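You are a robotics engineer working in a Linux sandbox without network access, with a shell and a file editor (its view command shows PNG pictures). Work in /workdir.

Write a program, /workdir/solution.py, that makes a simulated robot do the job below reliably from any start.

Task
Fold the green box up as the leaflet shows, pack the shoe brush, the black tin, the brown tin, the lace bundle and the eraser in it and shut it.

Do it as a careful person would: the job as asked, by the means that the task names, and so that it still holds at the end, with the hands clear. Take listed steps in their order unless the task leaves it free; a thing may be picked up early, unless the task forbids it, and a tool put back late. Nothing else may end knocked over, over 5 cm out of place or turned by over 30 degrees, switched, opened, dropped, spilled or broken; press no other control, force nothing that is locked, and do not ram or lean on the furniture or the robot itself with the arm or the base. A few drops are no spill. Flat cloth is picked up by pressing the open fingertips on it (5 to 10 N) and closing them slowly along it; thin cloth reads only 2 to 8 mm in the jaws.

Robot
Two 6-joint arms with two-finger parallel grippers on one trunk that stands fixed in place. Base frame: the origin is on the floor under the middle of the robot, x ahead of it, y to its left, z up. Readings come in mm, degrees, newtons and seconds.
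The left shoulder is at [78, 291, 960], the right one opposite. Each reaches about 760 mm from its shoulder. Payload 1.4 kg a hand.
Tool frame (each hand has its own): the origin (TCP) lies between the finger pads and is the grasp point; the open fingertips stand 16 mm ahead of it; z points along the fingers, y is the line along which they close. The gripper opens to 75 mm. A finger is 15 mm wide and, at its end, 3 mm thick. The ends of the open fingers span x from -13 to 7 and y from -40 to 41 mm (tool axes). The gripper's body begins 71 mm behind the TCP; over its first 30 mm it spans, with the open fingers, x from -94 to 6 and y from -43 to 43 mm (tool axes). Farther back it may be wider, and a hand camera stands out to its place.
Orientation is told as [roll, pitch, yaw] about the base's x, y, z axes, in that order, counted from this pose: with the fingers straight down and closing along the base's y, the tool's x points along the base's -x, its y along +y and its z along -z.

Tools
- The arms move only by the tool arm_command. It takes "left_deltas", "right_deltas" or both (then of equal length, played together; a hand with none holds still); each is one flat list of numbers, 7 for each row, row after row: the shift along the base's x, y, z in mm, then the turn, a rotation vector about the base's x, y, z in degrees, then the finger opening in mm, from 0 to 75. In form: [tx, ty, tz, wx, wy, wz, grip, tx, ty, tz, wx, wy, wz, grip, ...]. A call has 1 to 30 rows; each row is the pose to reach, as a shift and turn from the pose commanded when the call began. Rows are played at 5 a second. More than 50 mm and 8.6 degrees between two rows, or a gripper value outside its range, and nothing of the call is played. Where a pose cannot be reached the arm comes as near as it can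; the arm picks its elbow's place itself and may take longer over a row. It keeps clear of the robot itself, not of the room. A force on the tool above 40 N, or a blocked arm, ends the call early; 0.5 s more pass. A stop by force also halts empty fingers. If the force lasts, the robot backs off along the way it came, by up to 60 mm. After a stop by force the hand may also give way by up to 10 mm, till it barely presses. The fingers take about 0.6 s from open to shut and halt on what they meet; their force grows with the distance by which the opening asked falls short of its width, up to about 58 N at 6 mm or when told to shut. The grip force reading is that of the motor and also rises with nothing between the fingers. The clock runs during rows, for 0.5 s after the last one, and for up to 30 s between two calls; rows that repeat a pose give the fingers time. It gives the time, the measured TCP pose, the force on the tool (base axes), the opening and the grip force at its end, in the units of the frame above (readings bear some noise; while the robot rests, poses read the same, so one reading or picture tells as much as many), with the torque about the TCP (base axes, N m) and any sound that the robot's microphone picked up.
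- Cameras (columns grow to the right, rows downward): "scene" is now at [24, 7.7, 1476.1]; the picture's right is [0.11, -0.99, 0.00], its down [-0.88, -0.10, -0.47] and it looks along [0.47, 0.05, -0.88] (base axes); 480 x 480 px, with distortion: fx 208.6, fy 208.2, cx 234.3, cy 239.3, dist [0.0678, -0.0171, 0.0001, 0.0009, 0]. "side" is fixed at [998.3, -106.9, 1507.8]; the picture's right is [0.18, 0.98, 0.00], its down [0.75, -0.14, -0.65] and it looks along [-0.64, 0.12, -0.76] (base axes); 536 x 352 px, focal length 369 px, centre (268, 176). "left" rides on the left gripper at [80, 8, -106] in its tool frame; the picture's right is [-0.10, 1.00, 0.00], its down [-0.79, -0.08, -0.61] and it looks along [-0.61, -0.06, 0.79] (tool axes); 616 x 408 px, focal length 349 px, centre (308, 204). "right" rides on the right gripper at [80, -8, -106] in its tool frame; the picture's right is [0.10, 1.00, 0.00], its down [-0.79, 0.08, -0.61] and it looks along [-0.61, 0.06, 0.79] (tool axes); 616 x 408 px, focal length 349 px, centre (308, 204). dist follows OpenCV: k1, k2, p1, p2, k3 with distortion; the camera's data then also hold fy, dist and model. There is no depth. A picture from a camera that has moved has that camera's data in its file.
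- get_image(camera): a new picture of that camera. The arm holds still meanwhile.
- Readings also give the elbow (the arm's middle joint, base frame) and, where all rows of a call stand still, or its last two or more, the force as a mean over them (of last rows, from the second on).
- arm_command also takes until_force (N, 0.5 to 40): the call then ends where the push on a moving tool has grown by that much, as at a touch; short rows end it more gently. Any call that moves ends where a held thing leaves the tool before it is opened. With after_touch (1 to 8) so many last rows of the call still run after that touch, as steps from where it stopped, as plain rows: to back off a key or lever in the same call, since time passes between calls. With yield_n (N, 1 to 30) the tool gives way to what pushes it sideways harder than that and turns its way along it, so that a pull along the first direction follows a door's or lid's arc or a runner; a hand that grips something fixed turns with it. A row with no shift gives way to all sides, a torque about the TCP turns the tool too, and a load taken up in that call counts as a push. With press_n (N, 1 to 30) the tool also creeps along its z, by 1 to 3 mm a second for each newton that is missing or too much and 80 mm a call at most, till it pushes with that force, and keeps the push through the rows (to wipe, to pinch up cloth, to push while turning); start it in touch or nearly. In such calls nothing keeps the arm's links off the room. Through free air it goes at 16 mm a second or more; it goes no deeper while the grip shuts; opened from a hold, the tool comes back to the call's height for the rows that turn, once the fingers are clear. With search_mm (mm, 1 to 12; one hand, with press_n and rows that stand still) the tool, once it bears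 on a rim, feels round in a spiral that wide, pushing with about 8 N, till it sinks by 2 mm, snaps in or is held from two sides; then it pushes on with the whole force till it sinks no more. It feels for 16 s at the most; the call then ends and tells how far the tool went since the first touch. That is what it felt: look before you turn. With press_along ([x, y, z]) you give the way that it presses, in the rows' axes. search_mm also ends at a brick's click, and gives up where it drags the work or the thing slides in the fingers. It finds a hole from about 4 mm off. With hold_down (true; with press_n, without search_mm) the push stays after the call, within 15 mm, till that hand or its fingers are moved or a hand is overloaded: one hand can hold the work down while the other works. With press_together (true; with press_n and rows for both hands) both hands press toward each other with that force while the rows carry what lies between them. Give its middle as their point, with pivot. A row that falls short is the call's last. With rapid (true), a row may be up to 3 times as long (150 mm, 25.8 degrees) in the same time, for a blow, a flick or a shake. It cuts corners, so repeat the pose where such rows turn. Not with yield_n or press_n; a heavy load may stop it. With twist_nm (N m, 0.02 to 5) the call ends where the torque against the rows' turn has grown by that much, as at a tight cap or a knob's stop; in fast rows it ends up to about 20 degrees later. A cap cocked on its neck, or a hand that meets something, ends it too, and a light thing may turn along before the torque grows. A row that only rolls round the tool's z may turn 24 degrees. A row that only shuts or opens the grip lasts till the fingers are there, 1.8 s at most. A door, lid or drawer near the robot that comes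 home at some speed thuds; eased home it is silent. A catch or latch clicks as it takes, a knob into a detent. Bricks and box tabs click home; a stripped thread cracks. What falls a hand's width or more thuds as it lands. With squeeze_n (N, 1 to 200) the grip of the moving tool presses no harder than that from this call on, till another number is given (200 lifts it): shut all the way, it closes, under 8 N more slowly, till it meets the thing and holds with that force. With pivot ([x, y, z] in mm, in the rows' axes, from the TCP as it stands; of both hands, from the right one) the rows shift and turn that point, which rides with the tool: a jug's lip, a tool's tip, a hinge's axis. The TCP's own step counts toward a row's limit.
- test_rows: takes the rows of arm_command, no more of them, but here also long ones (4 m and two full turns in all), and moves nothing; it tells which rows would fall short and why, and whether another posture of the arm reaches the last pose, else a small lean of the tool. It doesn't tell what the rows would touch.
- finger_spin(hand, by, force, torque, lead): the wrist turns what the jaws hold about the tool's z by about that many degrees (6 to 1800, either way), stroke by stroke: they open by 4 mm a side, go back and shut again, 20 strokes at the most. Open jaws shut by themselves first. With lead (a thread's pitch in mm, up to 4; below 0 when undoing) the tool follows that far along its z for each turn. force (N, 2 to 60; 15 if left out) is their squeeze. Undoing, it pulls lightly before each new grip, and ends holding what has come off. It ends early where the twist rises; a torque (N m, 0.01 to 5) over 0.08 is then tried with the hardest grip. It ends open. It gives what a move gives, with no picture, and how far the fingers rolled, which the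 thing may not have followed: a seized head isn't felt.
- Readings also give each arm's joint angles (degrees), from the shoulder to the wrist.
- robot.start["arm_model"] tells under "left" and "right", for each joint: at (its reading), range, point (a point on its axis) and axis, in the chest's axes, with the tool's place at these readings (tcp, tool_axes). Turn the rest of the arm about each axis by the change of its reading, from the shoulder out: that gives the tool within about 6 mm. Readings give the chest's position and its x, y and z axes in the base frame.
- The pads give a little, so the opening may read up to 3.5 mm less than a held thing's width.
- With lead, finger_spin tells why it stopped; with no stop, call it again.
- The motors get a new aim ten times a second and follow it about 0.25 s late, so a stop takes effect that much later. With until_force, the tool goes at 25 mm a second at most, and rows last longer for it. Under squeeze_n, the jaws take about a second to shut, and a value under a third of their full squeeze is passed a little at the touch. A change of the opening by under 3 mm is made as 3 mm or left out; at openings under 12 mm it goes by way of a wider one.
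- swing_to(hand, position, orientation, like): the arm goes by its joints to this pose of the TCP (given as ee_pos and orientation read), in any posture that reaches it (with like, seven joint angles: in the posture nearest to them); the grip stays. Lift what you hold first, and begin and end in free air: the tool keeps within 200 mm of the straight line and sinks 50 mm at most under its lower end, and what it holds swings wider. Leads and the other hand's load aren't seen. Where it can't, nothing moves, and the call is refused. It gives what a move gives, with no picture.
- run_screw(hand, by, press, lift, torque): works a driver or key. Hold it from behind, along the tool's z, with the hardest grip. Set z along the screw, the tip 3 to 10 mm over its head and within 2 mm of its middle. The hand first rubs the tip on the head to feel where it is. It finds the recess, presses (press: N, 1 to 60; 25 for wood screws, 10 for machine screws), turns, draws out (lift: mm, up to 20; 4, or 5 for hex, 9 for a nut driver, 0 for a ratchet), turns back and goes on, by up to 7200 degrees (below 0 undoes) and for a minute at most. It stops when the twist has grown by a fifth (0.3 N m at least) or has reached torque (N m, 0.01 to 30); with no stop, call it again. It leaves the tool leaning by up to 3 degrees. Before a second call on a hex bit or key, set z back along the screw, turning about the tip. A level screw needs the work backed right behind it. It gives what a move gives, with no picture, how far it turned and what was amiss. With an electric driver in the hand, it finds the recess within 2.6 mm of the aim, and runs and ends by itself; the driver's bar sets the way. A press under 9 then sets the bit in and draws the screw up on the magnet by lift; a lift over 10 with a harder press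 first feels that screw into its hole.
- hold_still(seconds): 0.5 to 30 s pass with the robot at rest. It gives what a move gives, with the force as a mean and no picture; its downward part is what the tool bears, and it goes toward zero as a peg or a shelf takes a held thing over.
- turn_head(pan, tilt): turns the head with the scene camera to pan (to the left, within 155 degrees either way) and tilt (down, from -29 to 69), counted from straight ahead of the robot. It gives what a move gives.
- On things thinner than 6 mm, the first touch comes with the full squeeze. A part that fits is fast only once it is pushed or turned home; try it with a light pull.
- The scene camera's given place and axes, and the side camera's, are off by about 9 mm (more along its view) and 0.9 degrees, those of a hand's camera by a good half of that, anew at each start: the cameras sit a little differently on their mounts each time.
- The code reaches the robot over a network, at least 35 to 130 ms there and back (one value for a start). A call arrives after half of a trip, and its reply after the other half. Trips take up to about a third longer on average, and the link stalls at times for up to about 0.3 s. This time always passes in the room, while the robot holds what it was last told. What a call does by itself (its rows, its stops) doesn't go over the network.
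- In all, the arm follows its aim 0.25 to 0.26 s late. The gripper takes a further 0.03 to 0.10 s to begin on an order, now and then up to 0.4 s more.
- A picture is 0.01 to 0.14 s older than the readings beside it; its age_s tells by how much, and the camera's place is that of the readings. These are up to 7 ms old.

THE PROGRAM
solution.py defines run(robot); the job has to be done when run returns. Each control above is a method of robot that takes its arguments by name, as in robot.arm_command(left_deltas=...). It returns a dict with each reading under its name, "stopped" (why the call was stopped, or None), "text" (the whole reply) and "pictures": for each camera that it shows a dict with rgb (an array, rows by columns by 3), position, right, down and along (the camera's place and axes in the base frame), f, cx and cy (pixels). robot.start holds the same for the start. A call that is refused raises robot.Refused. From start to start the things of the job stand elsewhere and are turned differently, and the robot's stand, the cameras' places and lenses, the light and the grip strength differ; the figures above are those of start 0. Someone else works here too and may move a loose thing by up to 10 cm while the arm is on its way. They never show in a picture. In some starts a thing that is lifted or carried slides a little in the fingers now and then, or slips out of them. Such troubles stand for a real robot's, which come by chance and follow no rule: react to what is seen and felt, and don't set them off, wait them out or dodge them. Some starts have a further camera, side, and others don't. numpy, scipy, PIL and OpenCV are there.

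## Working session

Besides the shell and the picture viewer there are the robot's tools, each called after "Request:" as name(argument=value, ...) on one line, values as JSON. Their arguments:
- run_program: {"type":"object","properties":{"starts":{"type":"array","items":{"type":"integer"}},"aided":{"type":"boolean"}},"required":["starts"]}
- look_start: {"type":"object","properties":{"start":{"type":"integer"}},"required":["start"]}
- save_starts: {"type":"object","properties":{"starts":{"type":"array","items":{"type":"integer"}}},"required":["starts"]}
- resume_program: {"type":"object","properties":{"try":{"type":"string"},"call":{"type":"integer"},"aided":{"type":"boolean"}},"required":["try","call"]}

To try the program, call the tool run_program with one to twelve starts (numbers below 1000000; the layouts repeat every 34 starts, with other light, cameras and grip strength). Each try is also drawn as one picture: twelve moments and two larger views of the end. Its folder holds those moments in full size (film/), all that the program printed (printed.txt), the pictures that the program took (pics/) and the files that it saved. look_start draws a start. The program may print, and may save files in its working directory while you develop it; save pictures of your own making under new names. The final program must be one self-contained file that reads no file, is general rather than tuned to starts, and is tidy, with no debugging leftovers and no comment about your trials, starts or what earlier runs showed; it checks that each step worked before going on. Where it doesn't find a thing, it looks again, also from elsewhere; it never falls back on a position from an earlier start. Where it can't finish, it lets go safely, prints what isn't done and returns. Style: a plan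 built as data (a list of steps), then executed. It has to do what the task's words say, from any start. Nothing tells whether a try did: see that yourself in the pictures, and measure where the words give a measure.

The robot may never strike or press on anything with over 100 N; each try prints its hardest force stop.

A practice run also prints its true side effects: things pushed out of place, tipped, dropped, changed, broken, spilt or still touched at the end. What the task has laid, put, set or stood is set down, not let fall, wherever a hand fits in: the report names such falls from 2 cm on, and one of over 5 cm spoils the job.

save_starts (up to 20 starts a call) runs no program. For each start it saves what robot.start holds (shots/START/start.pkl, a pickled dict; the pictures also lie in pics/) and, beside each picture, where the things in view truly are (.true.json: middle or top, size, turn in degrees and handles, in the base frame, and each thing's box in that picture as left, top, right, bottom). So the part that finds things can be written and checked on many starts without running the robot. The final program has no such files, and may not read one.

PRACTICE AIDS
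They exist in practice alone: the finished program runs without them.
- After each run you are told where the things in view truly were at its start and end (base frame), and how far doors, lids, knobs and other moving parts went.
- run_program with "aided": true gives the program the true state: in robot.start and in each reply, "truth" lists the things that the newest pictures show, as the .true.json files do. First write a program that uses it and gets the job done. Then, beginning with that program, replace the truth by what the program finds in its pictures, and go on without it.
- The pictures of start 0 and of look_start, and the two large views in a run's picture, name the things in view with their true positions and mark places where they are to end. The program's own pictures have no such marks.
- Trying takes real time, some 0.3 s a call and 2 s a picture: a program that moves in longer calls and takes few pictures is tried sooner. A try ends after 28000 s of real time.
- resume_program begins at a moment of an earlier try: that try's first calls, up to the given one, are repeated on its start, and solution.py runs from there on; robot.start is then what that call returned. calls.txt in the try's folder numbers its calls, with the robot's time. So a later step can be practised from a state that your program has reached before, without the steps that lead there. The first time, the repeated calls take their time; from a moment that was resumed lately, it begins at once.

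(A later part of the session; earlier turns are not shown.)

Request:
run_program(starts=[68,71,74,77,80,83,86,89,92,95])

```text
start 68: the program ran to its end; ended at 1642 s after 774 calls; force stops 0; side effects: none; picture: runs/088_start68/film.png
truly, at the start (base frame, mm): green box middle [334.0, 229.0, 741.0], turned 37.0 degrees; shoe brush middle [620.0, -56.0, 760.0], turned -33.0 degrees; green box inside top [333.0, 230.0, 743.0], turned 37.0 degrees; black tin middle [635.0, 48.0, 759.0], turned -33.0 degrees; brown tin middle [710.0, -1.0, 759.0], turned -33.0 degrees; lace bundle middle [532.0, -117.0, 758.0], turned -33.0 degrees; eraser middle [614.0, -171.0, 759.0], turned -33.0 degrees; green box left front ear middle [304.0, 57.0, 741.0], turned to -0.0 degrees (shut 90.0, open 0.0); green box left side middle [232.0, 151.0, 741.0], turned to 0.0 degrees (shut 90.0, open 0.0); green box front wall middle [406.0, 135.0, 741.0], turned to -0.0 degrees (shut 90.0, open 0.0); green box left back ear middle [161.0, 244.0, 741.0], turned to 0.0 degrees (shut 90.0, open 0.0); green box back wall middle [262.0, 323.0, 741.0], turned to -0.0 degrees (shut 90.0, open 0.0); green box wall top middle [424.0, 111.0, 741.0], turned to -0.0 degrees (shut 90.0, open 0.0); green box inner wall middle [442.0, 88.0, 741.0], turned to -0.0 degrees (shut 90.0, open 0.0); green box right side middle [436.0, 306.0, 741.0], turned to 0.0 degrees (shut 90.0, open 0.0); green box right front ear middle [507.0, 213.0, 741.0], turned to -0.0 degrees (shut 90.0, open 0.0)
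truly, at the end (base frame, mm): green box middle [436.0, 138.0, 741.0], turned 11.0 degrees; shoe brush middle [469.0, 107.0, 754.0], turned 10.0 degrees; green box inside top [436.0, 140.0, 743.0], turned 11.0 degrees; black tin middle [481.0, 178.0, 753.0], turned 24.0 degrees; brown tin middle [419.0, 169.0, 753.0], turned -53.0 degrees; lace bundle middle [365.0, 168.0, 752.0], turned 99.0 degrees; eraser middle [381.0, 95.0, 753.0], turned 11.0 degrees; green box left back ear middle [349.0, 212.0, 768.0], turned to 89.5 degrees (shut 90.0, open 0.0); yellow duster middle [370.0, 666.0, 756.0], its own corners [[408.0, 771.0, 741.0], [469.0, 673.0, 741.0], [448.0, 602.0, 771.0], [288.0, 590.0, 741.0]], 36% lying open; green box back wall middle [419.0, 229.0, 768.0], turned to 87.6 degrees (shut 90.0, open 0.0); red flannel middle [186.0, 760.0, 758.0], its own corners [[110.0, 757.0, 741.0], [207.0, 703.0, 741.0], [314.0, 782.0, 741.0], [147.0, 878.0, 741.0]], 35% lying open; yellow left-foot shoe last middle [536.0, -663.0, 1074.0], turned 141.0 degrees; green box left lid wing middle [341.0, 124.0, 774.0], turned to 93.0 degrees (shut 90.0, open 0.0); green box right back ear middle [490.0, 239.0, 768.0], turned to 89.5 degrees (shut 90.0, open 0.0); green box left side middle [336.0, 119.0, 768.0], turned to 90.4 degrees (shut 90.0, open 0.0); yellow right-foot shoe last middle [628.0, -572.0, 1074.0], turned 144.0 degrees
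truly, parts that move: green box left front ear turns from 90 (shut) to 0 (open) degrees: -0 at the start, -30 to 145.7 on the way, 89.6 at the end; green box left side turns from 90 (shut) to 0 (open) degrees: 0 at the start, 0 to 147.4 on the way, 90.4 at the end; green box front wall turns from 90 (shut) to 0 (open) degrees: -0 at the start, -0.3 to 90.6 on the way, 89.5 at the end; green box left back ear turns from 90 (shut) to 0 (open) degrees: 0 at the start, -13.7 to 147.3 on the way, 89.5 at the end; green box back wall turns from 90 (shut) to 0 (open) degrees: -0 at the start, -0.5 to 87.6 on the way, 87.6 at the end; green box wall top turns from 90 (shut) to 0 (open) degrees: -0 at the start, -0 to 98.5 on the way, 82 at the end; green box inner wall turns from 90 (shut) to 0 (open) degrees: -0 at the start, -0 to 99 on the way, 97.1 at the end; green box right side turns from 90 (shut) to 0 (open) degrees: 0 at the start, 0 to 155.8 on the way, 89.9 at the end
t=1642 real=2687

start 71: the program ran to its end; ended at 2196 s after 1058 calls; force stops 0; side effects: none; picture: runs/088_start71/film.png
truly, at the start (base frame, mm): green box middle [342.0, 208.0, 741.0], turned 81.0 degrees; shoe brush middle [614.0, -18.0, 760.0], turned -44.0 degrees; green box inside top [340.0, 208.0, 743.0], turned 81.0 degrees; black tin middle [647.0, 82.0, 759.0], turned -44.0 degrees; brown tin middle [712.0, 19.0, 759.0], turned -44.0 degrees; lace bundle middle [515.0, -62.0, 758.0], turned -44.0 degrees; eraser middle [586.0, -130.0, 759.0], turned -44.0 degrees; green box back wall middle [225.0, 226.0, 741.0], turned to -0.0 degrees (shut 90.0, open 0.0); green box front wall middle [459.0, 189.0, 741.0], turned to -0.0 degrees (shut 90.0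, open 0.0); green box right side middle [362.0, 334.0, 741.0], turned to 0.0 degrees (shut 90.0, open 0.0); green box left side middle [322.0, 81.0, 741.0], turned to 0.0 degrees (shut 90.0, open 0.0); green box wall top middle [488.0, 185.0, 741.0], turned to -0.0 degrees (shut 90.0, open 0.0); green box right back ear middle [246.0, 352.0, 741.0], turned to 0.0 degrees (shut 90.0, open 0.0); green box left back ear middle [206.0, 99.0, 741.0], turned to 0.0 degrees (shut 90.0, open 0.0); green box right front ear middle [478.0, 316.0, 741.0], turned to -0.0 degrees (shut 90.0, open 0.0); green box left front ear middle [438.0, 63.0, 741.0], turned to -0.0 degrees (shut 90.0, open 0.0)
truly, at the end (base frame, mm): green box middle [305.0, 122.0, 741.0], turned -33.0 degrees; shoe brush middle [262.0, 102.0, 754.0], turned 148.0 degrees; green box inside top [306.0, 123.0, 743.0], turned -33.0 degrees; black tin middle [279.0, 184.0, 753.0], turned 54.0 degrees; brown tin middle [331.0, 142.0, 753.0], turned 115.0 degrees; lace bundle middle [380.0, 120.0, 752.0], turned 59.0 degrees; eraser middle [331.0, 61.0, 753.0], turned 56.0 degrees; green box left back ear middle [294.0, 235.0, 768.0], turned to 89.5 degrees (shut 90.0, open 0.0); yellow left-foot shoe last middle [501.0, -628.0, 1074.0], turned 141.0 degrees; yellow duster middle [335.0, 701.0, 756.0], its own corners [[373.0, 807.0, 741.0], [434.0, 709.0, 741.0], [413.0, 637.0, 771.0], [253.0, 625.0, 741.0]], 36% lying open; green box left lid wing middle [228.0, 177.0, 771.0], turned to 94.4 degrees (shut 90.0, open 0.0); green box left side middle [221.0, 177.0, 768.0], turned to 90.3 degrees (shut 90.0, open 0.0); green box back wall middle [356.0, 199.0, 768.0], turned to 87.7 degrees (shut 90.0, open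 0.0); box leaflet middle [575.0, 460.0, 873.0], turned -52.0 degrees; yellow right-foot shoe last middle [592.0, -536.0, 1074.0], turned 144.0 degrees; green box lid middle [309.0, 128.0, 792.0], turned to 93.8 degrees (shut 90.0, open 0.0)
truly, parts that move: green box back wall turns from 90 (shut) to 0 (open) degrees: -0 at the start, -2.9 to 87.7 on the way, 87.7 at the end; green box front wall turns from 90 (shut) to 0 (open) degrees: -0 at the start, -0 to 90.7 on the way, 89.6 at the end; green box right side turns from 90 (shut) to 0 (open) degrees: 0 at the start, 0 to 147.6 on the way, 89.6 at the end; green box left side turns from 90 (shut) to 0 (open) degrees: 0 at the start, 0 to 152.4 on the way, 90.3 at the end; green box wall top turns from 90 (shut) to 0 (open) degrees: -0 at the start, -0.7 to 98.5 on the way, 80 at the end; green box right back ear turns from 90 (shut) to 0 (open) degrees: 0 at the start, -31.1 to 132.4 on the way, 78.9 at the end; green box left back ear turns from 90 (shut) to 0 (open) degrees: 0 at the start, -49.4 to 148.4 on the way, 89.5 at the end; green box right front ear turns from 90 (shut) to 0 (open) degrees: -0 at the start, -31.2 to 145.2 on the way, 89.6 at the end
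raise the front wall: the finger slipped off the card's edge
raise the front wall: the finger slipped off the card's edge
raise the front wall: the finger slipped off the card's edge
raise the front wall: the finger slipped off the card's edge
raise the front wall: the finger slipped off the card's edge
raise the back wall: the box is caught on something
t=2196 real=3656

start 74: the program ran to its end; ended at 1726 s after 817 calls; force stops 0; side effects: none; picture: runs/088_start74/film.png
truly, at the start (base frame, mm): green box middle [277.0, 278.0, 741.0], turned 46.0 degrees; shoe brush middle [518.0, -6.0, 760.0], turned -65.0 degrees; green box inside top [276.0, 280.0, 743.0], turned 46.0 degrees; black tin middle [586.0, 74.0, 759.0], turned -65.0 degrees; brown tin middle [623.0, -8.0, 759.0], turned -65.0 degrees; lace bundle middle [411.0, -12.0, 758.0], turned -65.0 degrees; eraser middle [451.0, -101.0, 759.0], turned -65.0 degrees; green box front wall middle [363.0, 196.0, 741.0], turned to -0.0 degrees (shut 90.0, open 0.0); green box wall top middle [384.0, 176.0, 741.0], turned to -0.0 degrees (shut 90.0, open 0.0); green box inner wall middle [405.0, 155.0, 741.0], turned to -0.0 degrees (shut 90.0, open 0.0); green box left side middle [189.0, 186.0, 741.0], turned to 0.0 degrees (shut 90.0, open 0.0); green box left front ear middle [274.0, 105.0, 741.0], turned to -0.0 degrees (shut 90.0, open 0.0); green box right side middle [366.0, 371.0, 741.0], turned to 0.0 degrees (shut 90.0, open 0.0); green box right front ear middle [451.0, 289.0, 741.0], turned to -0.0 degrees (shut 90.0, open 0.0); green box back wall middle [192.0, 360.0, 741.0], turned to -0.0 degrees (shut 90.0, open 0.0); green box left back ear middle [104.0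, 267.0, 741.0], turned to 0.0 degrees (shut 90.0, open 0.0)
truly, at the end (base frame, mm): green box middle [338.0, 187.0, 741.0], turned -9.0 degrees; shoe brush middle [358.0, 148.0, 754.0], turned 170.0 degrees; green box inside top [338.0, 189.0, 743.0], turned -9.0 degrees; black tin middle [394.0, 215.0, 753.0], turned -74.0 degrees; brown tin middle [329.0, 225.0, 753.0], turned -65.0 degrees; lace bundle middle [279.0, 240.0, 752.0], turned -101.0 degrees; eraser middle [276.0, 160.0, 753.0], turned 170.0 degrees; green box left back ear middle [280.0, 286.0, 768.0], turned to 89.5 degrees (shut 90.0, open 0.0); yellow left-foot shoe last middle [430.0, -628.0, 1074.0], turned 141.0 degrees; green box back wall middle [352.0, 279.0, 768.0], turned to 87.7 degrees (shut 90.0, open 0.0); green box left lid wing middle [244.0, 206.0, 771.0], turned to 93.2 degrees (shut 90.0, open 0.0); green box left side middle [238.0, 203.0, 768.0], turned to 90.1 degrees (shut 90.0, open 0.0); box leaflet middle [514.0, 483.0, 873.0], turned -43.0 degrees; yellow duster middle [264.0, 701.0, 756.0], its own corners [[302.0, 807.0, 741.0], [363.0, 709.0, 741.0], [342.0, 637.0, 771.0], [182.0, 625.0, 741.0]], 36% lying open; green box lid middle [339.0, 194.0, 792.0], turned to 93.8 degrees (shut 90.0, open 0.0); green box right back ear middle [423.0, 263.0, 768.0], turned to 89.5 degrees (shut 90.0, open 0.0)
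truly, parts that move: green box front wall turns from 90 (shut) to 0 (open) degrees: -0 at the start, -0 to 90.7 on the way, 89.5 at the end; green box wall top turns from 90 (shut) to 0 (open) degrees: -0 at the start, -0 to 98.5 on the way, 90.2 at the end; green box inner wall turns from 90 (shut) to 0 (open) degrees: -0 at the start, -0 to 109.3 on the way, 89 at the end; green box left side turns from 90 (shut) to 0 (open) degrees: 0 at the start, 0 to 147.8 on the way, 90.1 at the end; green box left front ear turns from 90 (shut) to 0 (open) degrees: -0 at the start, -31.9 to 146.5 on the way, 89.6 at the end; green box right side turns from 90 (shut) to 0 (open) degrees: 0 at the start, 0 to 154.3 on the way, 90.3 at the end; green box right front ear turns from 90 (shut) to 0 (open) degrees: -0 at the start, -56.2 to 143.2 on the way, 89.6 at the end; green box back wall turns from 90 (shut) to 0 (open) degrees: -0 at the start, -0.5 to 87.7 on the way, 87.7 at the end
pack the black tin: a move was cut short: stopped in row 7 (left hand): the held thing left the tool; the comm
t=1726 real=2900

start 77: the program ran to its end; ended at 2821 s after 1261 calls; force stops 0; side effects: none; picture: runs/088_start77/film.png
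truly, at the start (base frame, mm): green box middle [286.0, 204.0, 741.0], turned 24.0 degrees; shoe brush middle [560.0, -6.0, 760.0], turned -45.0 degrees; green box inside top [285.0, 206.0, 743.0], turned 24.0 degrees; black tin middle [594.0, 93.0, 759.0], turned -45.0 degrees; brown tin middle [658.0, 30.0, 759.0], turned -45.0 degrees; lace bundle middle [461.0, -49.0, 758.0], turned -45.0 degrees; eraser middle [531.0, -118.0, 759.0], turned -45.0 degrees; green box right side middle [403.0, 256.0, 741.0], turned to 0.0 degrees (shut 90.0, open 0.0); green box front wall middle [334.0, 96.0, 741.0], turned to -0.0 degrees (shut 90.0, open 0.0); green box right front ear middle [450.0, 149.0, 741.0], turned to -0.0 degrees (shut 90.0, open 0.0); green box back wall middle [238.0, 313.0, 741.0], turned to -0.0 degrees (shut 90.0, open 0.0); green box wall top middle [346.0, 69.0, 741.0], turned to -0.0 degrees (shut 90.0, open 0.0); green box right back ear middle [355.0, 364.0, 741.0], turned to 0.0 degrees (shut 90.0, open 0.0); green box inner wall middle [358.0, 42.0, 741.0], turned to -0.0 degrees (shut 90.0, open 0.0); green box left side middle [169.0, 153.0, 741.0], turned to 0.0 degrees (shut 90.0, open 0.0); green box left front ear middle [216.0, 45.0, 741.0], turned to -0.0 degrees (shut 90.0, open 0.0)
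truly, at the end (base frame, mm): green box middle [382.0, 252.0, 741.0], turned 26.0 degrees; shoe brush middle [377.0, 211.0, 754.0], turned 30.0 degrees; green box inside top [381.0, 254.0, 743.0], turned 26.0 degrees; black tin middle [328.0, 234.0, 753.0], turned 6.0 degrees; brown tin middle [375.0, 286.0, 753.0], turned -30.0 degrees; lace bundle middle [460.0, 293.0, 752.0], turned -64.0 degrees; eraser middle [455.0, 227.0, 753.0], turned 7.0 degrees; green box lid flap middle [311.0, 399.0, 932.0], turned to 75.7 degrees (shut 90.0, open 0.0); green box lid middle [311.0, 399.0, 838.0], turned to 63.6 degrees (shut 90.0, open 0.0); green box left lid wing middle [234.0, 340.0, 846.0], turned to 94.3 degrees (shut 90.0, open 0.0); green box right lid wing middle [403.0, 422.0, 846.0], turned to 102.4 degrees (shut 90.0, open 0.0); green box left back ear middle [281.0, 293.0, 768.0], turned to 103.5 degrees (shut 90.0, open 0.0); green box back wall middle [331.0, 358.0, 748.0], turned to 13.2 degrees (shut 90.0, open 0.0); green box right back ear middle [409.0, 363.0, 768.0], turned to 90.5 degrees (shut 90.0, open 0.0); yellow duster middle [299.0, 666.0, 756.0], its own corners [[337.0, 771.0, 741.0], [398.0, 673.0, 741.0], [378.0, 602.0, 771.0], [217.0, 590.0, 741.0]], 36% lying open; green box left side middle [290.0, 208.0, 768.0], turned to 89.1 degrees (shut 90.0, open 0.0)
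truly, parts that move: green box right side turns from 90 (shut) to 0 (open) degrees: 0 at the start, 0 to 152.4 on the way, 89.2 at the end; green box front wall turns from 90 (shut) to 0 (open) degrees: -0 at the start, -0 to 90.5 on the way, 89.5 at the end; green box right front ear turns from 90 (shut) to 0 (open) degrees: -0 at the start, -49.5 to 145.7 on the way, 89.6 at the end; green box back wall turns from 90 (shut) to 0 (open) degrees: -0 at the start, -0.4 to 76.6 on the way, 13.2 at the end; green box wall top turns from 90 (shut) to 0 (open) degrees: -0 at the start, -0 to 98.4 on the way, 89 at the end; green box right back ear turns from 90 (shut) to 0 (open) degrees: 0 at the start, -49.4 to 145.9 on the way, 90.5 at the end; green box inner wall turns from 90 (shut) to 0 (open) degrees: -0 at the start, -0 to 108.3 on the way, 90.2 at the end; green box left side turns from 90 (shut) to 0 (open) degrees: 0 at the start, 0 to 147 on the way, 89.1 at the end
shut the lid: the lid does not follow the fingers
shut the lid: the lid does not follow the fingers
shut the lid: the lid does not follow the fingers
shut the lid: the lid does not follow the fingers
shut the lid: the lid does not follow the fingers
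Stopped: could not shut the lid. Not done: shut the lid.
t=2821 real=4769

start 80: the program ran to its end; ended at 1629 s after 799 calls; force stops 0; side effects: none; picture: runs/088_start80/film.png
truly, at the start (base frame, mm): green box middle [339.0, 81.0, 741.0], turned 39.0 degrees; shoe brush middle [586.0, -159.0, 760.0], turned -49.0 degrees; green box inside top [338.0, 82.0, 743.0], turned 39.0 degrees; black tin middle [628.0, -63.0, 759.0], turned -49.0 degrees; brown tin middle [687.0, -131.0, 759.0], turned -49.0 degrees; lace bundle middle [484.0, -194.0, 758.0], turned -49.0 degrees; eraser middle [548.0, -268.0, 759.0], turned -49.0 degrees; green box back wall middle [264.0, 173.0, 741.0], turned to -0.0 degrees (shut 90.0, open 0.0); green box right side middle [438.0, 161.0, 741.0], turned to 0.0 degrees (shut 90.0, open 0.0); green box left side middle [239.0, 0.0, 741.0], turned to 0.0 degrees (shut 90.0, open 0.0); green box right back ear middle [364.0, 253.0, 741.0], turned to 0.0 degrees (shut 90.0, open 0.0); green box front wall middle [413.0, -11.0, 741.0], turned to -0.0 degrees (shut 90.0, open 0.0); green box left back ear middle [165.0, 92.0, 741.0], turned to 0.0 degrees (shut 90.0, open 0.0); green box wall top middle [432.0, -34.0, 741.0], turned to -0.0 degrees (shut 90.0, open 0.0); green box left front ear middle [313.0, -91.0, 741.0], turned to -0.0 degrees (shut 90.0, open 0.0); green box right front ear middle [512.0, 70.0, 741.0], turned to -0.0 degrees (shut 90.0, open 0.0)
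truly, at the end (base frame, mm): green box middle [410.0, 82.0, 741.0], turned -4.0 degrees; shoe brush middle [384.0, 49.0, 754.0], turned -5.0 degrees; green box inside top [410.0, 84.0, 743.0], turned -4.0 degrees; black tin middle [356.0, 120.0, 753.0], turned 58.0 degrees; brown tin middle [425.0, 115.0, 753.0], turned -53.0 degrees; lace bundle middle [479.0, 118.0, 752.0], turned 86.0 degrees; yellow duster middle [335.0, 560.0, 756.0], its own corners [[373.0, 665.0, 741.0], [434.0, 567.0, 741.0], [413.0, 496.0, 771.0], [253.0, 484.0, 741.0]], 36% lying open; red flannel middle [151.0, 654.0, 758.0], its own corners [[74.0, 651.0, 741.0], [172.0, 597.0, 741.0], [278.0, 676.0, 741.0], [111.0, 771.0, 741.0]], 35% lying open; green box left back ear middle [344.0, 175.0, 768.0], turned to 89.5 degrees (shut 90.0, open 0.0); green box back wall middle [416.0, 175.0, 768.0], turned to 87.6 degrees (shut 90.0, open 0.0); green box left lid wing middle [314.0, 92.0, 775.0], turned to 93.1 degrees (shut 90.0, open 0.0); green box left side middle [309.0, 89.0, 768.0], turned to 90.0 degrees (shut 90.0, open 0.0); box leaflet middle [613.0, 287.0, 873.0], turned -49.0 degrees; green box right back ear middle [488.0, 165.0, 768.0], turned to 89.5 degrees (shut 90.0, open 0.0); green box lid middle [410.0, 89.0, 795.0], turned to 91.8 degrees (shut 90.0, open 0.0)
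truly, parts that move: green box back wall turns from 90 (shut) to 0 (open) degrees: -0 at the start, -1.5 to 87.6 on the way, 87.6 at the end; green box right side turns from 90 (shut) to 0 (open) degrees: 0 at the start, 0 to 147.8 on the way, 89.6 at the end; green box left side turns from 90 (shut) to 0 (open) degrees: 0 at the start, 0 to 147.2 on the way, 90 at the end; green box right back ear turns from 90 (shut) to 0 (open) degrees: 0 at the start, -16 to 145.4 on the way, 89.5 at the end; green box front wall turns from 90 (shut) to 0 (open) degrees: -0 at the start, -0 to 90.7 on the way, 89.5 at the end; green box left back ear turns from 90 (shut) to 0 (open) degrees: 0 at the start, -14.7 to 147.6 on the way, 89.5 at the end; green box wall top turns from 90 (shut) to 0 (open) degrees: -0 at the start, -0 to 98.5 on the way, 89.3 at the end; green box left front ear turns from 90 (shut) to 0 (open) degrees: -0 at the start, -29.3 to 145 on the way, 89.6 at the end
raise the back wall: the box is caught on something
t=1629 real=2806

start 83: the program ran to its end; ended at 2985 s after 1375 calls; force stops 1, the hardest at 40 N; side effects: none; picture: runs/088_start83/film.png
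truly, at the start (base frame, mm): green box middle [284.0, 300.0, 741.0], turned 30.0 degrees; shoe brush middle [572.0, 39.0, 760.0], turned -38.0 degrees; green box inside top [283.0, 302.0, 743.0], turned 30.0 degrees; black tin middle [595.0, 142.0, 759.0], turned -38.0 degrees; brown tin middle [666.0, 86.0, 759.0], turned -38.0 degrees; lace bundle middle [479.0, -15.0, 758.0], turned -38.0 degrees; eraser middle [556.0, -75.0, 759.0], turned -38.0 degrees; green box front wall middle [344.0, 198.0, 741.0], turned to -0.0 degrees (shut 90.0, open 0.0); green box wall top middle [359.0, 172.0, 741.0], turned to -0.0 degrees (shut 90.0, open 0.0); green box right side middle [395.0, 365.0, 741.0], turned to 0.0 degrees (shut 90.0, open 0.0); green box right front ear middle [454.0, 263.0, 741.0], turned to -0.0 degrees (shut 90.0, open 0.0); green box inner wall middle [374.0, 147.0, 741.0], turned to -0.0 degrees (shut 90.0, open 0.0); yellow left-foot shoe last middle [466.0, -592.0, 1074.0], turned 141.0 degrees; green box left side middle [174.0, 236.0, 741.0], turned to 0.0 degrees (shut 90.0, open 0.0); green box left front ear middle [233.0, 134.0, 741.0], turned to -0.0 degrees (shut 90.0, open 0.0); green box back wall middle [225.0, 402.0, 741.0], turned to -0.0 degrees (shut 90.0, open 0.0)
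truly, at the end (base frame, mm): green box middle [311.0, 238.0, 741.0], turned -102.0 degrees; shoe brush middle [275.0, 266.0, 754.0], turned -102.0 degrees; green box inside top [313.0, 238.0, 743.0], turned -102.0 degrees; black tin middle [328.0, 303.0, 753.0], turned -56.0 degrees; brown tin middle [366.0, 206.0, 753.0], turned -180.0 degrees; lace bundle middle [301.0, 155.0, 752.0], turned -10.0 degrees; eraser middle [242.0, 179.0, 753.0], turned -109.0 degrees; green box wall top middle [225.0, 256.0, 795.0], turned to 87.3 degrees (shut 90.0, open 0.0); green box left side middle [332.0, 338.0, 768.0], turned to 89.1 degrees (shut 90.0, open 0.0); green box left front ear middle [240.0, 327.0, 768.0], turned to 89.6 degrees (shut 90.0, open 0.0); green box right lid wing middle [474.0, 105.0, 832.0], turned to 88.6 degrees (shut 90.0, open 0.0); green box inner wall middle [229.0, 255.0, 769.0], turned to 91.9 degrees (shut 90.0, open 0.0); green box front wall middle [222.0, 257.0, 768.0], turned to 89.5 degrees (shut 90.0, open 0.0); green box left back ear middle [406.0, 293.0, 768.0], turned to 103.0 degrees (shut 90.0, open 0.0); green box left lid wing middle [513.0, 294.0, 832.0], turned to 94.5 degrees (shut 90.0, open 0.0); green box right front ear middle [210.0, 185.0, 768.0], turned to 89.6 degrees (shut 90.0, open 0.0)
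truly, parts that move: green box front wall turns from 90 (shut) to 0 (open) degrees: -0 at the start, -0 to 92.8 on the way, 89.5 at the end; green box wall top turns from 90 (shut) to 0 (open) degrees: -0 at the start, -0.1 to 97.3 on the way, 87.3 at the end; green box right side turns from 90 (shut) to 0 (open) degrees: 0 at the start, 0 to 148.2 on the way, 89.8 at the end; green box right front ear turns from 90 (shut) to 0 (open) degrees: -0 at the start, -33.3 to 148.3 on the way, 89.6 at the end; green box inner wall turns from 90 (shut) to 0 (open) degrees: -0 at the start, -0 to 109.9 on the way, 91.9 at the end; green box left side turns from 90 (shut) to 0 (open) degrees: 0 at the start, 0 to 148.6 on the way, 89.1 at the end; green box left front ear turns from 90 (shut) to 0 (open) degrees: -0 at the start, -35.2 to 145.8 on the way, 89.6 at the end; green box back wall turns from 90 (shut) to 0 (open) degrees: -0 at the start, -1 to 78.4 on the way, 9 at the end
fold the right front ear in: a move was cut short: a pose is out of reach
fold the tuck in: the right hand cannot reach that
fold the left wing in: a move was cut short: a pose is out of reach
fold the left wing in: a move was cut short: a pose is out of reach
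fold the tuck in: the hands find no clear way
fold the tuck in: the hands find no clear way
fold the tuck in: a move was cut short: a pose is out of reach
fold the tuck in: a move was cut short: a pose is out of reach
fold the tuck in: a move was cut short: a pose is out of reach
fold the tuck in: a move was cut short: a pose is out of reach
fold the tuck in: a move was cut short: a pose is out of reach
fold the tuck in: a move was cut short: a pose is out of reach
shut the lid: could not fold the tuck in
shut the lid: the lid does not follow the fingers
shut the lid: a move was cut short: stopped in row 6 (right hand): the force on the tool passed its limit at 4
shut the lid: the lid does not follow the fingers
out of time
t=2984 real=5006

start 86: the program ran to its end; ended at 2220 s after 1104 calls; force stops 1, the hardest at 40 N; side effects: none; picture: runs/088_start86/film.png
truly, at the start (base frame, mm): green box middle [284.0, 136.0, 741.0], turned 44.0 degrees; shoe brush middle [586.0, -142.0, 760.0], turned 148.0 degrees; green box inside top [283.0, 138.0, 743.0], turned 44.0 degrees; black tin middle [573.0, -246.0, 759.0], turned 148.0 degrees; brown tin middle [497.0, -198.0, 759.0], turned 148.0 degrees; lace bundle middle [673.0, -78.0, 758.0], turned 148.0 degrees; eraser middle [590.0, -26.0, 759.0], turned 148.0 degrees; green box front wall middle [367.0, 52.0, 741.0], turned to -0.0 degrees (shut 90.0, open 0.0); green box wall top middle [388.0, 31.0, 741.0], turned to -0.0 degrees (shut 90.0, open 0.0); green box right side middle [376.0, 226.0, 741.0], turned to 0.0 degrees (shut 90.0, open 0.0); green box inner wall middle [408.0, 10.0, 741.0], turned to -0.0 degrees (shut 90.0, open 0.0); green box right front ear middle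 [458.0, 142.0, 741.0], turned to -0.0 degrees (shut 90.0, open 0.0); green box left side middle [192.0, 47.0, 741.0], turned to 0.0 degrees (shut 90.0, open 0.0); green box left front ear middle [275.0, -37.0, 741.0], turned to -0.0 degrees (shut 90.0, open 0.0); green box back wall middle [201.0, 221.0, 741.0], turned to -0.0 degrees (shut 90.0, open 0.0); green box right back ear middle [293.0, 310.0, 741.0], turned to 0.0 degrees (shut 90.0, open 0.0)
truly, at the end (base frame, mm): green box middle [357.0, 100.0, 741.0], turned -14.0 degrees; shoe brush middle [326.0, 73.0, 754.0], turned -14.0 degrees; green box inside top [357.0, 101.0, 743.0], turned -14.0 degrees; black tin middle [312.0, 147.0, 753.0], turned -28.0 degrees; brown tin middle [374.0, 135.0, 753.0], turned -105.0 degrees; lace bundle middle [417.0, 64.0, 752.0], turned -109.0 degrees; eraser middle [439.0, 136.0, 753.0], turned 167.0 degrees; yellow duster middle [299.0, 595.0, 756.0], its own corners [[337.0, 701.0, 741.0], [398.0, 603.0, 741.0], [378.0, 531.0, 771.0], [217.0, 519.0, 741.0]], 36% lying open; green box left back ear middle [309.0, 203.0, 768.0], turned to 89.5 degrees (shut 90.0, open 0.0); box leaflet middle [533.0, 339.0, 873.0], turned -36.0 degrees; red flannel middle [115.0, 689.0, 758.0], its own corners [[39.0, 687.0, 741.0], [137.0, 632.0, 741.0], [243.0, 711.0, 741.0], [76.0, 807.0, 741.0]], 35% lying open; green box back wall middle [380.0, 189.0, 768.0], turned to 87.6 degrees (shut 90.0, open 0.0); green box left lid wing middle [265.0, 127.0, 773.0], turned to 94.4 degrees (shut 90.0, open 0.0); green box left side middle [258.0, 125.0, 768.0], turned to 89.6 degrees (shut 90.0, open 0.0); yellow right-foot shoe last middle [557.0, -642.0, 1074.0], turned 144.0 degrees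; yellow left-foot shoe last middle [465.0, -734.0, 1074.0], turned 141.0 degrees
truly, parts that move: green box front wall turns from 90 (shut) to 0 (open) degrees: -0 at the start, -0 to 91.2 on the way, 89.6 at the end; green box wall top turns from 90 (shut) to 0 (open) degrees: -0 at the start, -0 to 83.2 on the way, 77.3 at the end; green box right side turns from 90 (shut) to 0 (open) degrees: 0 at the start, 0 to 147.5 on the way, 89.6 at the end; green box inner wall turns from 90 (shut) to 0 (open) degrees: -0 at the start, -0 to 121.6 on the way, 101.7 at the end; green box right front ear turns from 90 (shut) to 0 (open) degrees: -0 at the start, -30.4 to 147 on the way, 89.6 at the end; green box left side turns from 90 (shut) to 0 (open) degrees: 0 at the start, 0 to 147.9 on the way, 89.6 at the end; green box left front ear turns from 90 (shut) to 0 (open) degrees: -0 at the start, -32.4 to 146.1 on the way, 89.6 at the end; green box back wall turns from 90 (shut) to 0 (open) degrees: -0 at the start, -2.1 to 87.6 on the way, 87.6 at the end
roll the front wall over its ears and lock it: a move was cut short: stopped in row 1 (left hand): the force o
roll the front wall over its ears and lock it: a move was cut short: a pose is out of reach
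pack the lace bundle: the hands find no clear way
pack the lace bundle: the hands find no clear way
t=2220 real=3914

start 89: the program ran to its end; ended at 1803 s after 886 calls; force stops 0; side effects: none; picture: runs/088_start89/film.png
truly, at the start (base frame, mm): green box middle [315.0, 191.0, 741.0], turned 45.0 degrees; shoe brush middle [597.0, -79.0, 760.0], turned -57.0 degrees; green box inside top [314.0, 192.0, 743.0], turned 45.0 degrees; black tin middle [653.0, 10.0, 759.0], turned -57.0 degrees; brown tin middle [701.0, -66.0, 759.0], turned -57.0 degrees; lace bundle middle [491.0, -99.0, 758.0], turned -57.0 degrees; eraser middle [544.0, -182.0, 759.0], turned -57.0 degrees; green box left side middle [225.0, 100.0, 741.0], turned to 0.0 degrees (shut 90.0, open 0.0); green box left front ear middle [308.0, 18.0, 741.0], turned to -0.0 degrees (shut 90.0, open 0.0); green box left back ear middle [142.0, 183.0, 741.0], turned to 0.0 degrees (shut 90.0, open 0.0); green box front wall middle [399.0, 108.0, 741.0], turned to -0.0 degrees (shut 90.0, open 0.0); green box wall top middle [420.0, 87.0, 741.0], turned to -0.0 degrees (shut 90.0, open 0.0); green box back wall middle [232.0, 275.0, 741.0], turned to -0.0 degrees (shut 90.0, open 0.0); green box inner wall middle [441.0, 66.0, 741.0], turned to -0.0 degrees (shut 90.0, open 0.0); green box right side middle [406.0, 282.0, 741.0], turned to 0.0 degrees (shut 90.0, open 0.0); green box left lid wing middle [66.0, 273.0, 741.0], turned to 0.0 degrees (shut 90.0, open 0.0)
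truly, at the end (base frame, mm): green box middle [448.0, 142.0, 741.0], turned 4.0 degrees; shoe brush middle [470.0, 107.0, 754.0], turned -174.0 degrees; green box inside top [448.0, 143.0, 743.0], turned 4.0 degrees; black tin middle [502.0, 180.0, 753.0], turned -86.0 degrees; brown tin middle [440.0, 173.0, 753.0], turned -52.0 degrees; lace bundle middle [378.0, 176.0, 752.0], turned -87.0 degrees; eraser middle [388.0, 101.0, 753.0], turned 3.0 degrees; yellow duster middle [334.0, 631.0, 756.0], its own corners [[372.0, 736.0, 741.0], [434.0, 638.0, 741.0], [413.0, 567.0, 771.0], [252.0, 555.0, 741.0]], 36% lying open; green box left back ear middle [370.0, 225.0, 768.0], turned to 89.5 degrees (shut 90.0, open 0.0); red flannel middle [151.0, 725.0, 758.0], its own corners [[74.0, 722.0, 741.0], [172.0, 668.0, 741.0], [278.0, 746.0, 741.0], [111.0, 842.0, 741.0]], 35% lying open; green box back wall middle [441.0, 234.0, 768.0], turned to 87.6 degrees (shut 90.0, open 0.0); yellow left-foot shoe last middle [501.0, -698.0, 1074.0], turned 141.0 degrees; green box left lid wing middle [352.0, 138.0, 774.0], turned to 93.2 degrees (shut 90.0, open 0.0); yellow right-foot shoe last middle [593.0, -607.0, 1074.0], turned 144.0 degrees; green box left side middle [347.0, 134.0, 768.0], turned to 89.7 degrees (shut 90.0, open 0.0); green box lid middle [448.0, 149.0, 795.0], turned to 92.0 degrees (shut 90.0, open 0.0)
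truly, parts that move: green box left side turns from 90 (shut) to 0 (open) degrees: 0 at the start, 0 to 147.8 on the way, 89.7 at the end; green box left front ear turns from 90 (shut) to 0 (open) degrees: -0 at the start, -32 to 146.8 on the way, 89.6 at the end; green box left back ear turns from 90 (shut) to 0 (open) degrees: 0 at the start, -14.9 to 146.8 on the way, 89.5 at the end; green box front wall turns from 90 (shut) to 0 (open) degrees: -0 at the start, -0 to 91.8 on the way, 89.5 at the end; green box wall top turns from 90 (shut) to 0 (open) degrees: -0 at the start, -0.1 to 89.8 on the way, 87.3 at the end; green box back wall turns from 90 (shut) to 0 (open) degrees: -0 at the start, -1.5 to 87.6 on the way, 87.6 at the end; green box inner wall turns from 90 (shut) to 0 (open) degrees: -0 at the start, -0 to 109.8 on the way, 91.9 at the end; green box right side turns from 90 (shut) to 0 (open) degrees: 0 at the start, 0 to 156.4 on the way, 91.3 at the end
t=1804 real=3008

start 92: the program ran to its end; ended at 1968 s after 921 calls; force stops 0; side effects: none; picture: runs/088_start92/film.png
truly, at the start (base frame, mm): green box middle [308.0, 225.0, 741.0], turned 40.0 degrees; shoe brush middle [538.0, 10.0, 760.0], turned 130.0 degrees; green box inside top [307.0, 226.0, 743.0], turned 40.0 degrees; black tin middle [495.0, -85.0, 759.0], turned 130.0 degrees; brown tin middle [436.0, -17.0, 759.0], turned 130.0 degrees; lace bundle middle [640.0, 44.0, 758.0], turned 130.0 degrees; eraser middle [577.0, 119.0, 759.0], turned 130.0 degrees; green box back wall middle [233.0, 316.0, 741.0], turned to -0.0 degrees (shut 90.0, open 0.0); green box right side middle [407.0, 306.0, 741.0], turned to 0.0 degrees (shut 90.0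, open 0.0); green box front wall middle [383.0, 133.0, 741.0], turned to -0.0 degrees (shut 90.0, open 0.0); green box left side middle [209.0, 143.0, 741.0], turned to 0.0 degrees (shut 90.0, open 0.0); green box wall top middle [402.0, 110.0, 741.0], turned to -0.0 degrees (shut 90.0, open 0.0); green box right back ear middle [332.0, 397.0, 741.0], turned to 0.0 degrees (shut 90.0, open 0.0); green box right front ear middle [482.0, 216.0, 741.0], turned to -0.0 degrees (shut 90.0, open 0.0); green box inner wall middle [421.0, 88.0, 741.0], turned to -0.0 degrees (shut 90.0, open 0.0); green box left back ear middle [134.0, 234.0, 741.0], turned to 0.0 degrees (shut 90.0, open 0.0)
truly, at the end (base frame, mm): green box middle [360.0, 198.0, 741.0], turned 2.0 degrees; shoe brush middle [382.0, 165.0, 754.0], turned -177.0 degrees; green box inside top [360.0, 200.0, 743.0], turned 2.0 degrees; black tin middle [404.0, 234.0, 753.0], turned -167.0 degrees; brown tin middle [340.0, 215.0, 753.0], turned 176.0 degrees; lace bundle middle [293.0, 169.0, 752.0], turned 92.0 degrees; eraser middle [322.0, 258.0, 753.0], turned -79.0 degrees; green box left back ear middle [284.0, 283.0, 768.0], turned to 89.5 degrees (shut 90.0, open 0.0); green box back wall middle [356.0, 291.0, 768.0], turned to 87.7 degrees (shut 90.0, open 0.0); yellow duster middle [264.0, 701.0, 756.0], its own corners [[302.0, 807.0, 741.0], [363.0, 709.0, 741.0], [342.0, 637.0, 771.0], [182.0, 625.0, 741.0]], 36% lying open; green box left lid wing middle [264.0, 198.0, 773.0], turned to 94.0 degrees (shut 90.0, open 0.0); green box left side middle [258.0, 194.0, 768.0], turned to 89.6 degrees (shut 90.0, open 0.0); green box lid middle [360.0, 205.0, 793.0], turned to 93.0 degrees (shut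 90.0, open 0.0); green box right back ear middle [428.0, 289.0, 768.0], turned to 89.5 degrees (shut 90.0, open 0.0); box leaflet middle [542.0, 424.0, 873.0], turned -41.0 degrees; green box right lid wing middle [455.0, 206.0, 773.0], turned to 94.4 degrees (shut 90.0, open 0.0)
truly, parts that move: green box back wall turns from 90 (shut) to 0 (open) degrees: -0 at the start, -2 to 87.7 on the way, 87.7 at the end; green box right side turns from 90 (shut) to 0 (open) degrees: 0 at the start, 0 to 158.9 on the way, 89 at the end; green box front wall turns from 90 (shut) to 0 (open) degrees: -0 at the start, -0 to 90.7 on the way, 89.5 at the end; green box left side turns from 90 (shut) to 0 (open) degrees: 0 at the start, 0 to 146.6 on the way, 89.6 at the end; green box wall top turns from 90 (shut) to 0 (open) degrees: -0 at the start, -0 to 98.5 on the way, 85.6 at the end; green box right back ear turns from 90 (shut) to 0 (open) degrees: 0 at the start, -71.9 to 136.3 on the way, 89.5 at the end; green box right front ear turns from 90 (shut) to 0 (open) degrees: -0 at the start, -100.8 to 133 on the way, 89.6 at the end; green box inner wall turns from 90 (shut) to 0 (open) degrees: -0 at the start, -0 to 109.8 on the way, 93.6 at the end
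fold the right front ear in: the fingers did not get hold of the card
t=1968 real=3279

start 95: the program ran to its end; ended at 1747 s after 830 calls; force stops 0; side effects: none; picture: runs/088_start95/film.png
truly, at the start (base frame, mm): green box middle [357.0, 279.0, 741.0], turned 64.0 degrees; shoe brush middle [596.0, 60.0, 760.0], turned -39.0 degrees; green box inside top [355.0, 280.0, 743.0], turned 64.0 degrees; black tin middle [621.0, 162.0, 759.0], turned -39.0 degrees; brown tin middle [691.0, 105.0, 759.0], turned -39.0 degrees; lace bundle middle [502.0, 8.0, 758.0], turned -39.0 degrees; eraser middle [578.0, -54.0, 759.0], turned -39.0 degrees; green box back wall middle [250.0, 331.0, 741.0], turned to -0.0 degrees (shut 90.0, open 0.0); green box left side middle [301.0, 164.0, 741.0], turned to 0.0 degrees (shut 90.0, open 0.0); green box left back ear middle [195.0, 215.0, 741.0], turned to 0.0 degrees (shut 90.0, open 0.0); green box left front ear middle [406.0, 112.0, 741.0], turned to -0.0 degrees (shut 90.0, open 0.0); green box front wall middle [463.0, 227.0, 741.0], turned to -0.0 degrees (shut 90.0, open 0.0); green box right side middle [413.0, 394.0, 741.0], turned to 0.0 degrees (shut 90.0, open 0.0); green box right back ear middle [307.0, 445.0, 741.0], turned to 0.0 degrees (shut 90.0, open 0.0); green box lid middle [149.0, 380.0, 741.0], turned to 0.0 degrees (shut 90.0, open 0.0); green box wall top middle [490.0, 214.0, 741.0], turned to -0.0 degrees (shut 90.0, open 0.0)
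truly, at the end (base frame, mm): green box middle [398.0, 303.0, 741.0], turned 12.0 degrees; shoe brush middle [377.0, 265.0, 754.0], turned 12.0 degrees; green box inside top [398.0, 305.0, 743.0], turned 12.0 degrees; black tin middle [334.0, 326.0, 753.0], turned -10.0 degrees; brown tin middle [392.0, 337.0, 753.0], turned 3.0 degrees; lace bundle middle [455.0, 360.0, 752.0], turned -78.0 degrees; eraser middle [465.0, 281.0, 753.0], turned 13.0 degrees; green box left back ear middle [309.0, 374.0, 768.0], turned to 89.5 degrees (shut 90.0, open 0.0); green box back wall middle [379.0, 394.0, 768.0], turned to 87.7 degrees (shut 90.0, open 0.0); green box left lid wing middle [302.0, 286.0, 772.0], turned to 88.0 degrees (shut 90.0, open 0.0); green box left side middle [299.0, 281.0, 768.0], turned to 89.7 degrees (shut 90.0, open 0.0); green box lid middle [397.0, 310.0, 793.0], turned to 93.2 degrees (shut 90.0, open 0.0); yellow left-foot shoe last middle [501.0, -557.0, 1074.0], turned 141.0 degrees; green box right back ear middle [450.0, 405.0, 768.0], turned to 89.5 degrees (shut 90.0, open 0.0); yellow right-foot shoe last middle [593.0, -465.0, 1074.0], turned 144.0 degrees; green box left front ear middle [347.0, 201.0, 768.0], turned to 89.6 degrees (shut 90.0, open 0.0)
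truly, parts that move: green box back wall turns from 90 (shut) to 0 (open) degrees: -0 at the start, -1.1 to 87.7 on the way, 87.7 at the end; green box left side turns from 90 (shut) to 0 (open) degrees: 0 at the start, 0 to 150.6 on the way, 89.7 at the end; green box left back ear turns from 90 (shut) to 0 (open) degrees: 0 at the start, -20 to 147.8 on the way, 89.5 at the end; green box left front ear turns from 90 (shut) to 0 (open) degrees: -0 at the start, -43.5 to 139.4 on the way, 89.6 at the end; green box front wall turns from 90 (shut) to 0 (open) degrees: -0 at the start, -0 to 91.2 on the way, 89.5 at the end; green box right side turns from 90 (shut) to 0 (open) degrees: 0 at the start, 0 to 148 on the way, 90.3 at the end; green box right back ear turns from 90 (shut) to 0 (open) degrees: 0 at the start, -32.8 to 144.7 on the way, 89.5 at the end; green box lid turns from 90 (shut) to 0 (open) degrees: 0 at the start, -1.5 to 93.4 on the way, 93.2 at the end
fold the left wing in: a move was cut short: stopped in row 30 (right hand): the arm was blocked; the commande
fold the tuck in: a move was cut short: stopped in row 6 (right hand): the arm was blocked (hand on something 
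shut the lid: a move was cut short: stopped in row 6 (right hand): the arm was blocked (hand on something outs
shut the lid: a move was cut short: stopped in row 6 (right hand): the arm was blocked (hand on something outs
t=1747 real=2878
```

```bash
cd /workdir && cp tools/clean_C.txt solution.py && ./py -c "import solution;print('clean file in place')"
```

```text
clean file in place
```

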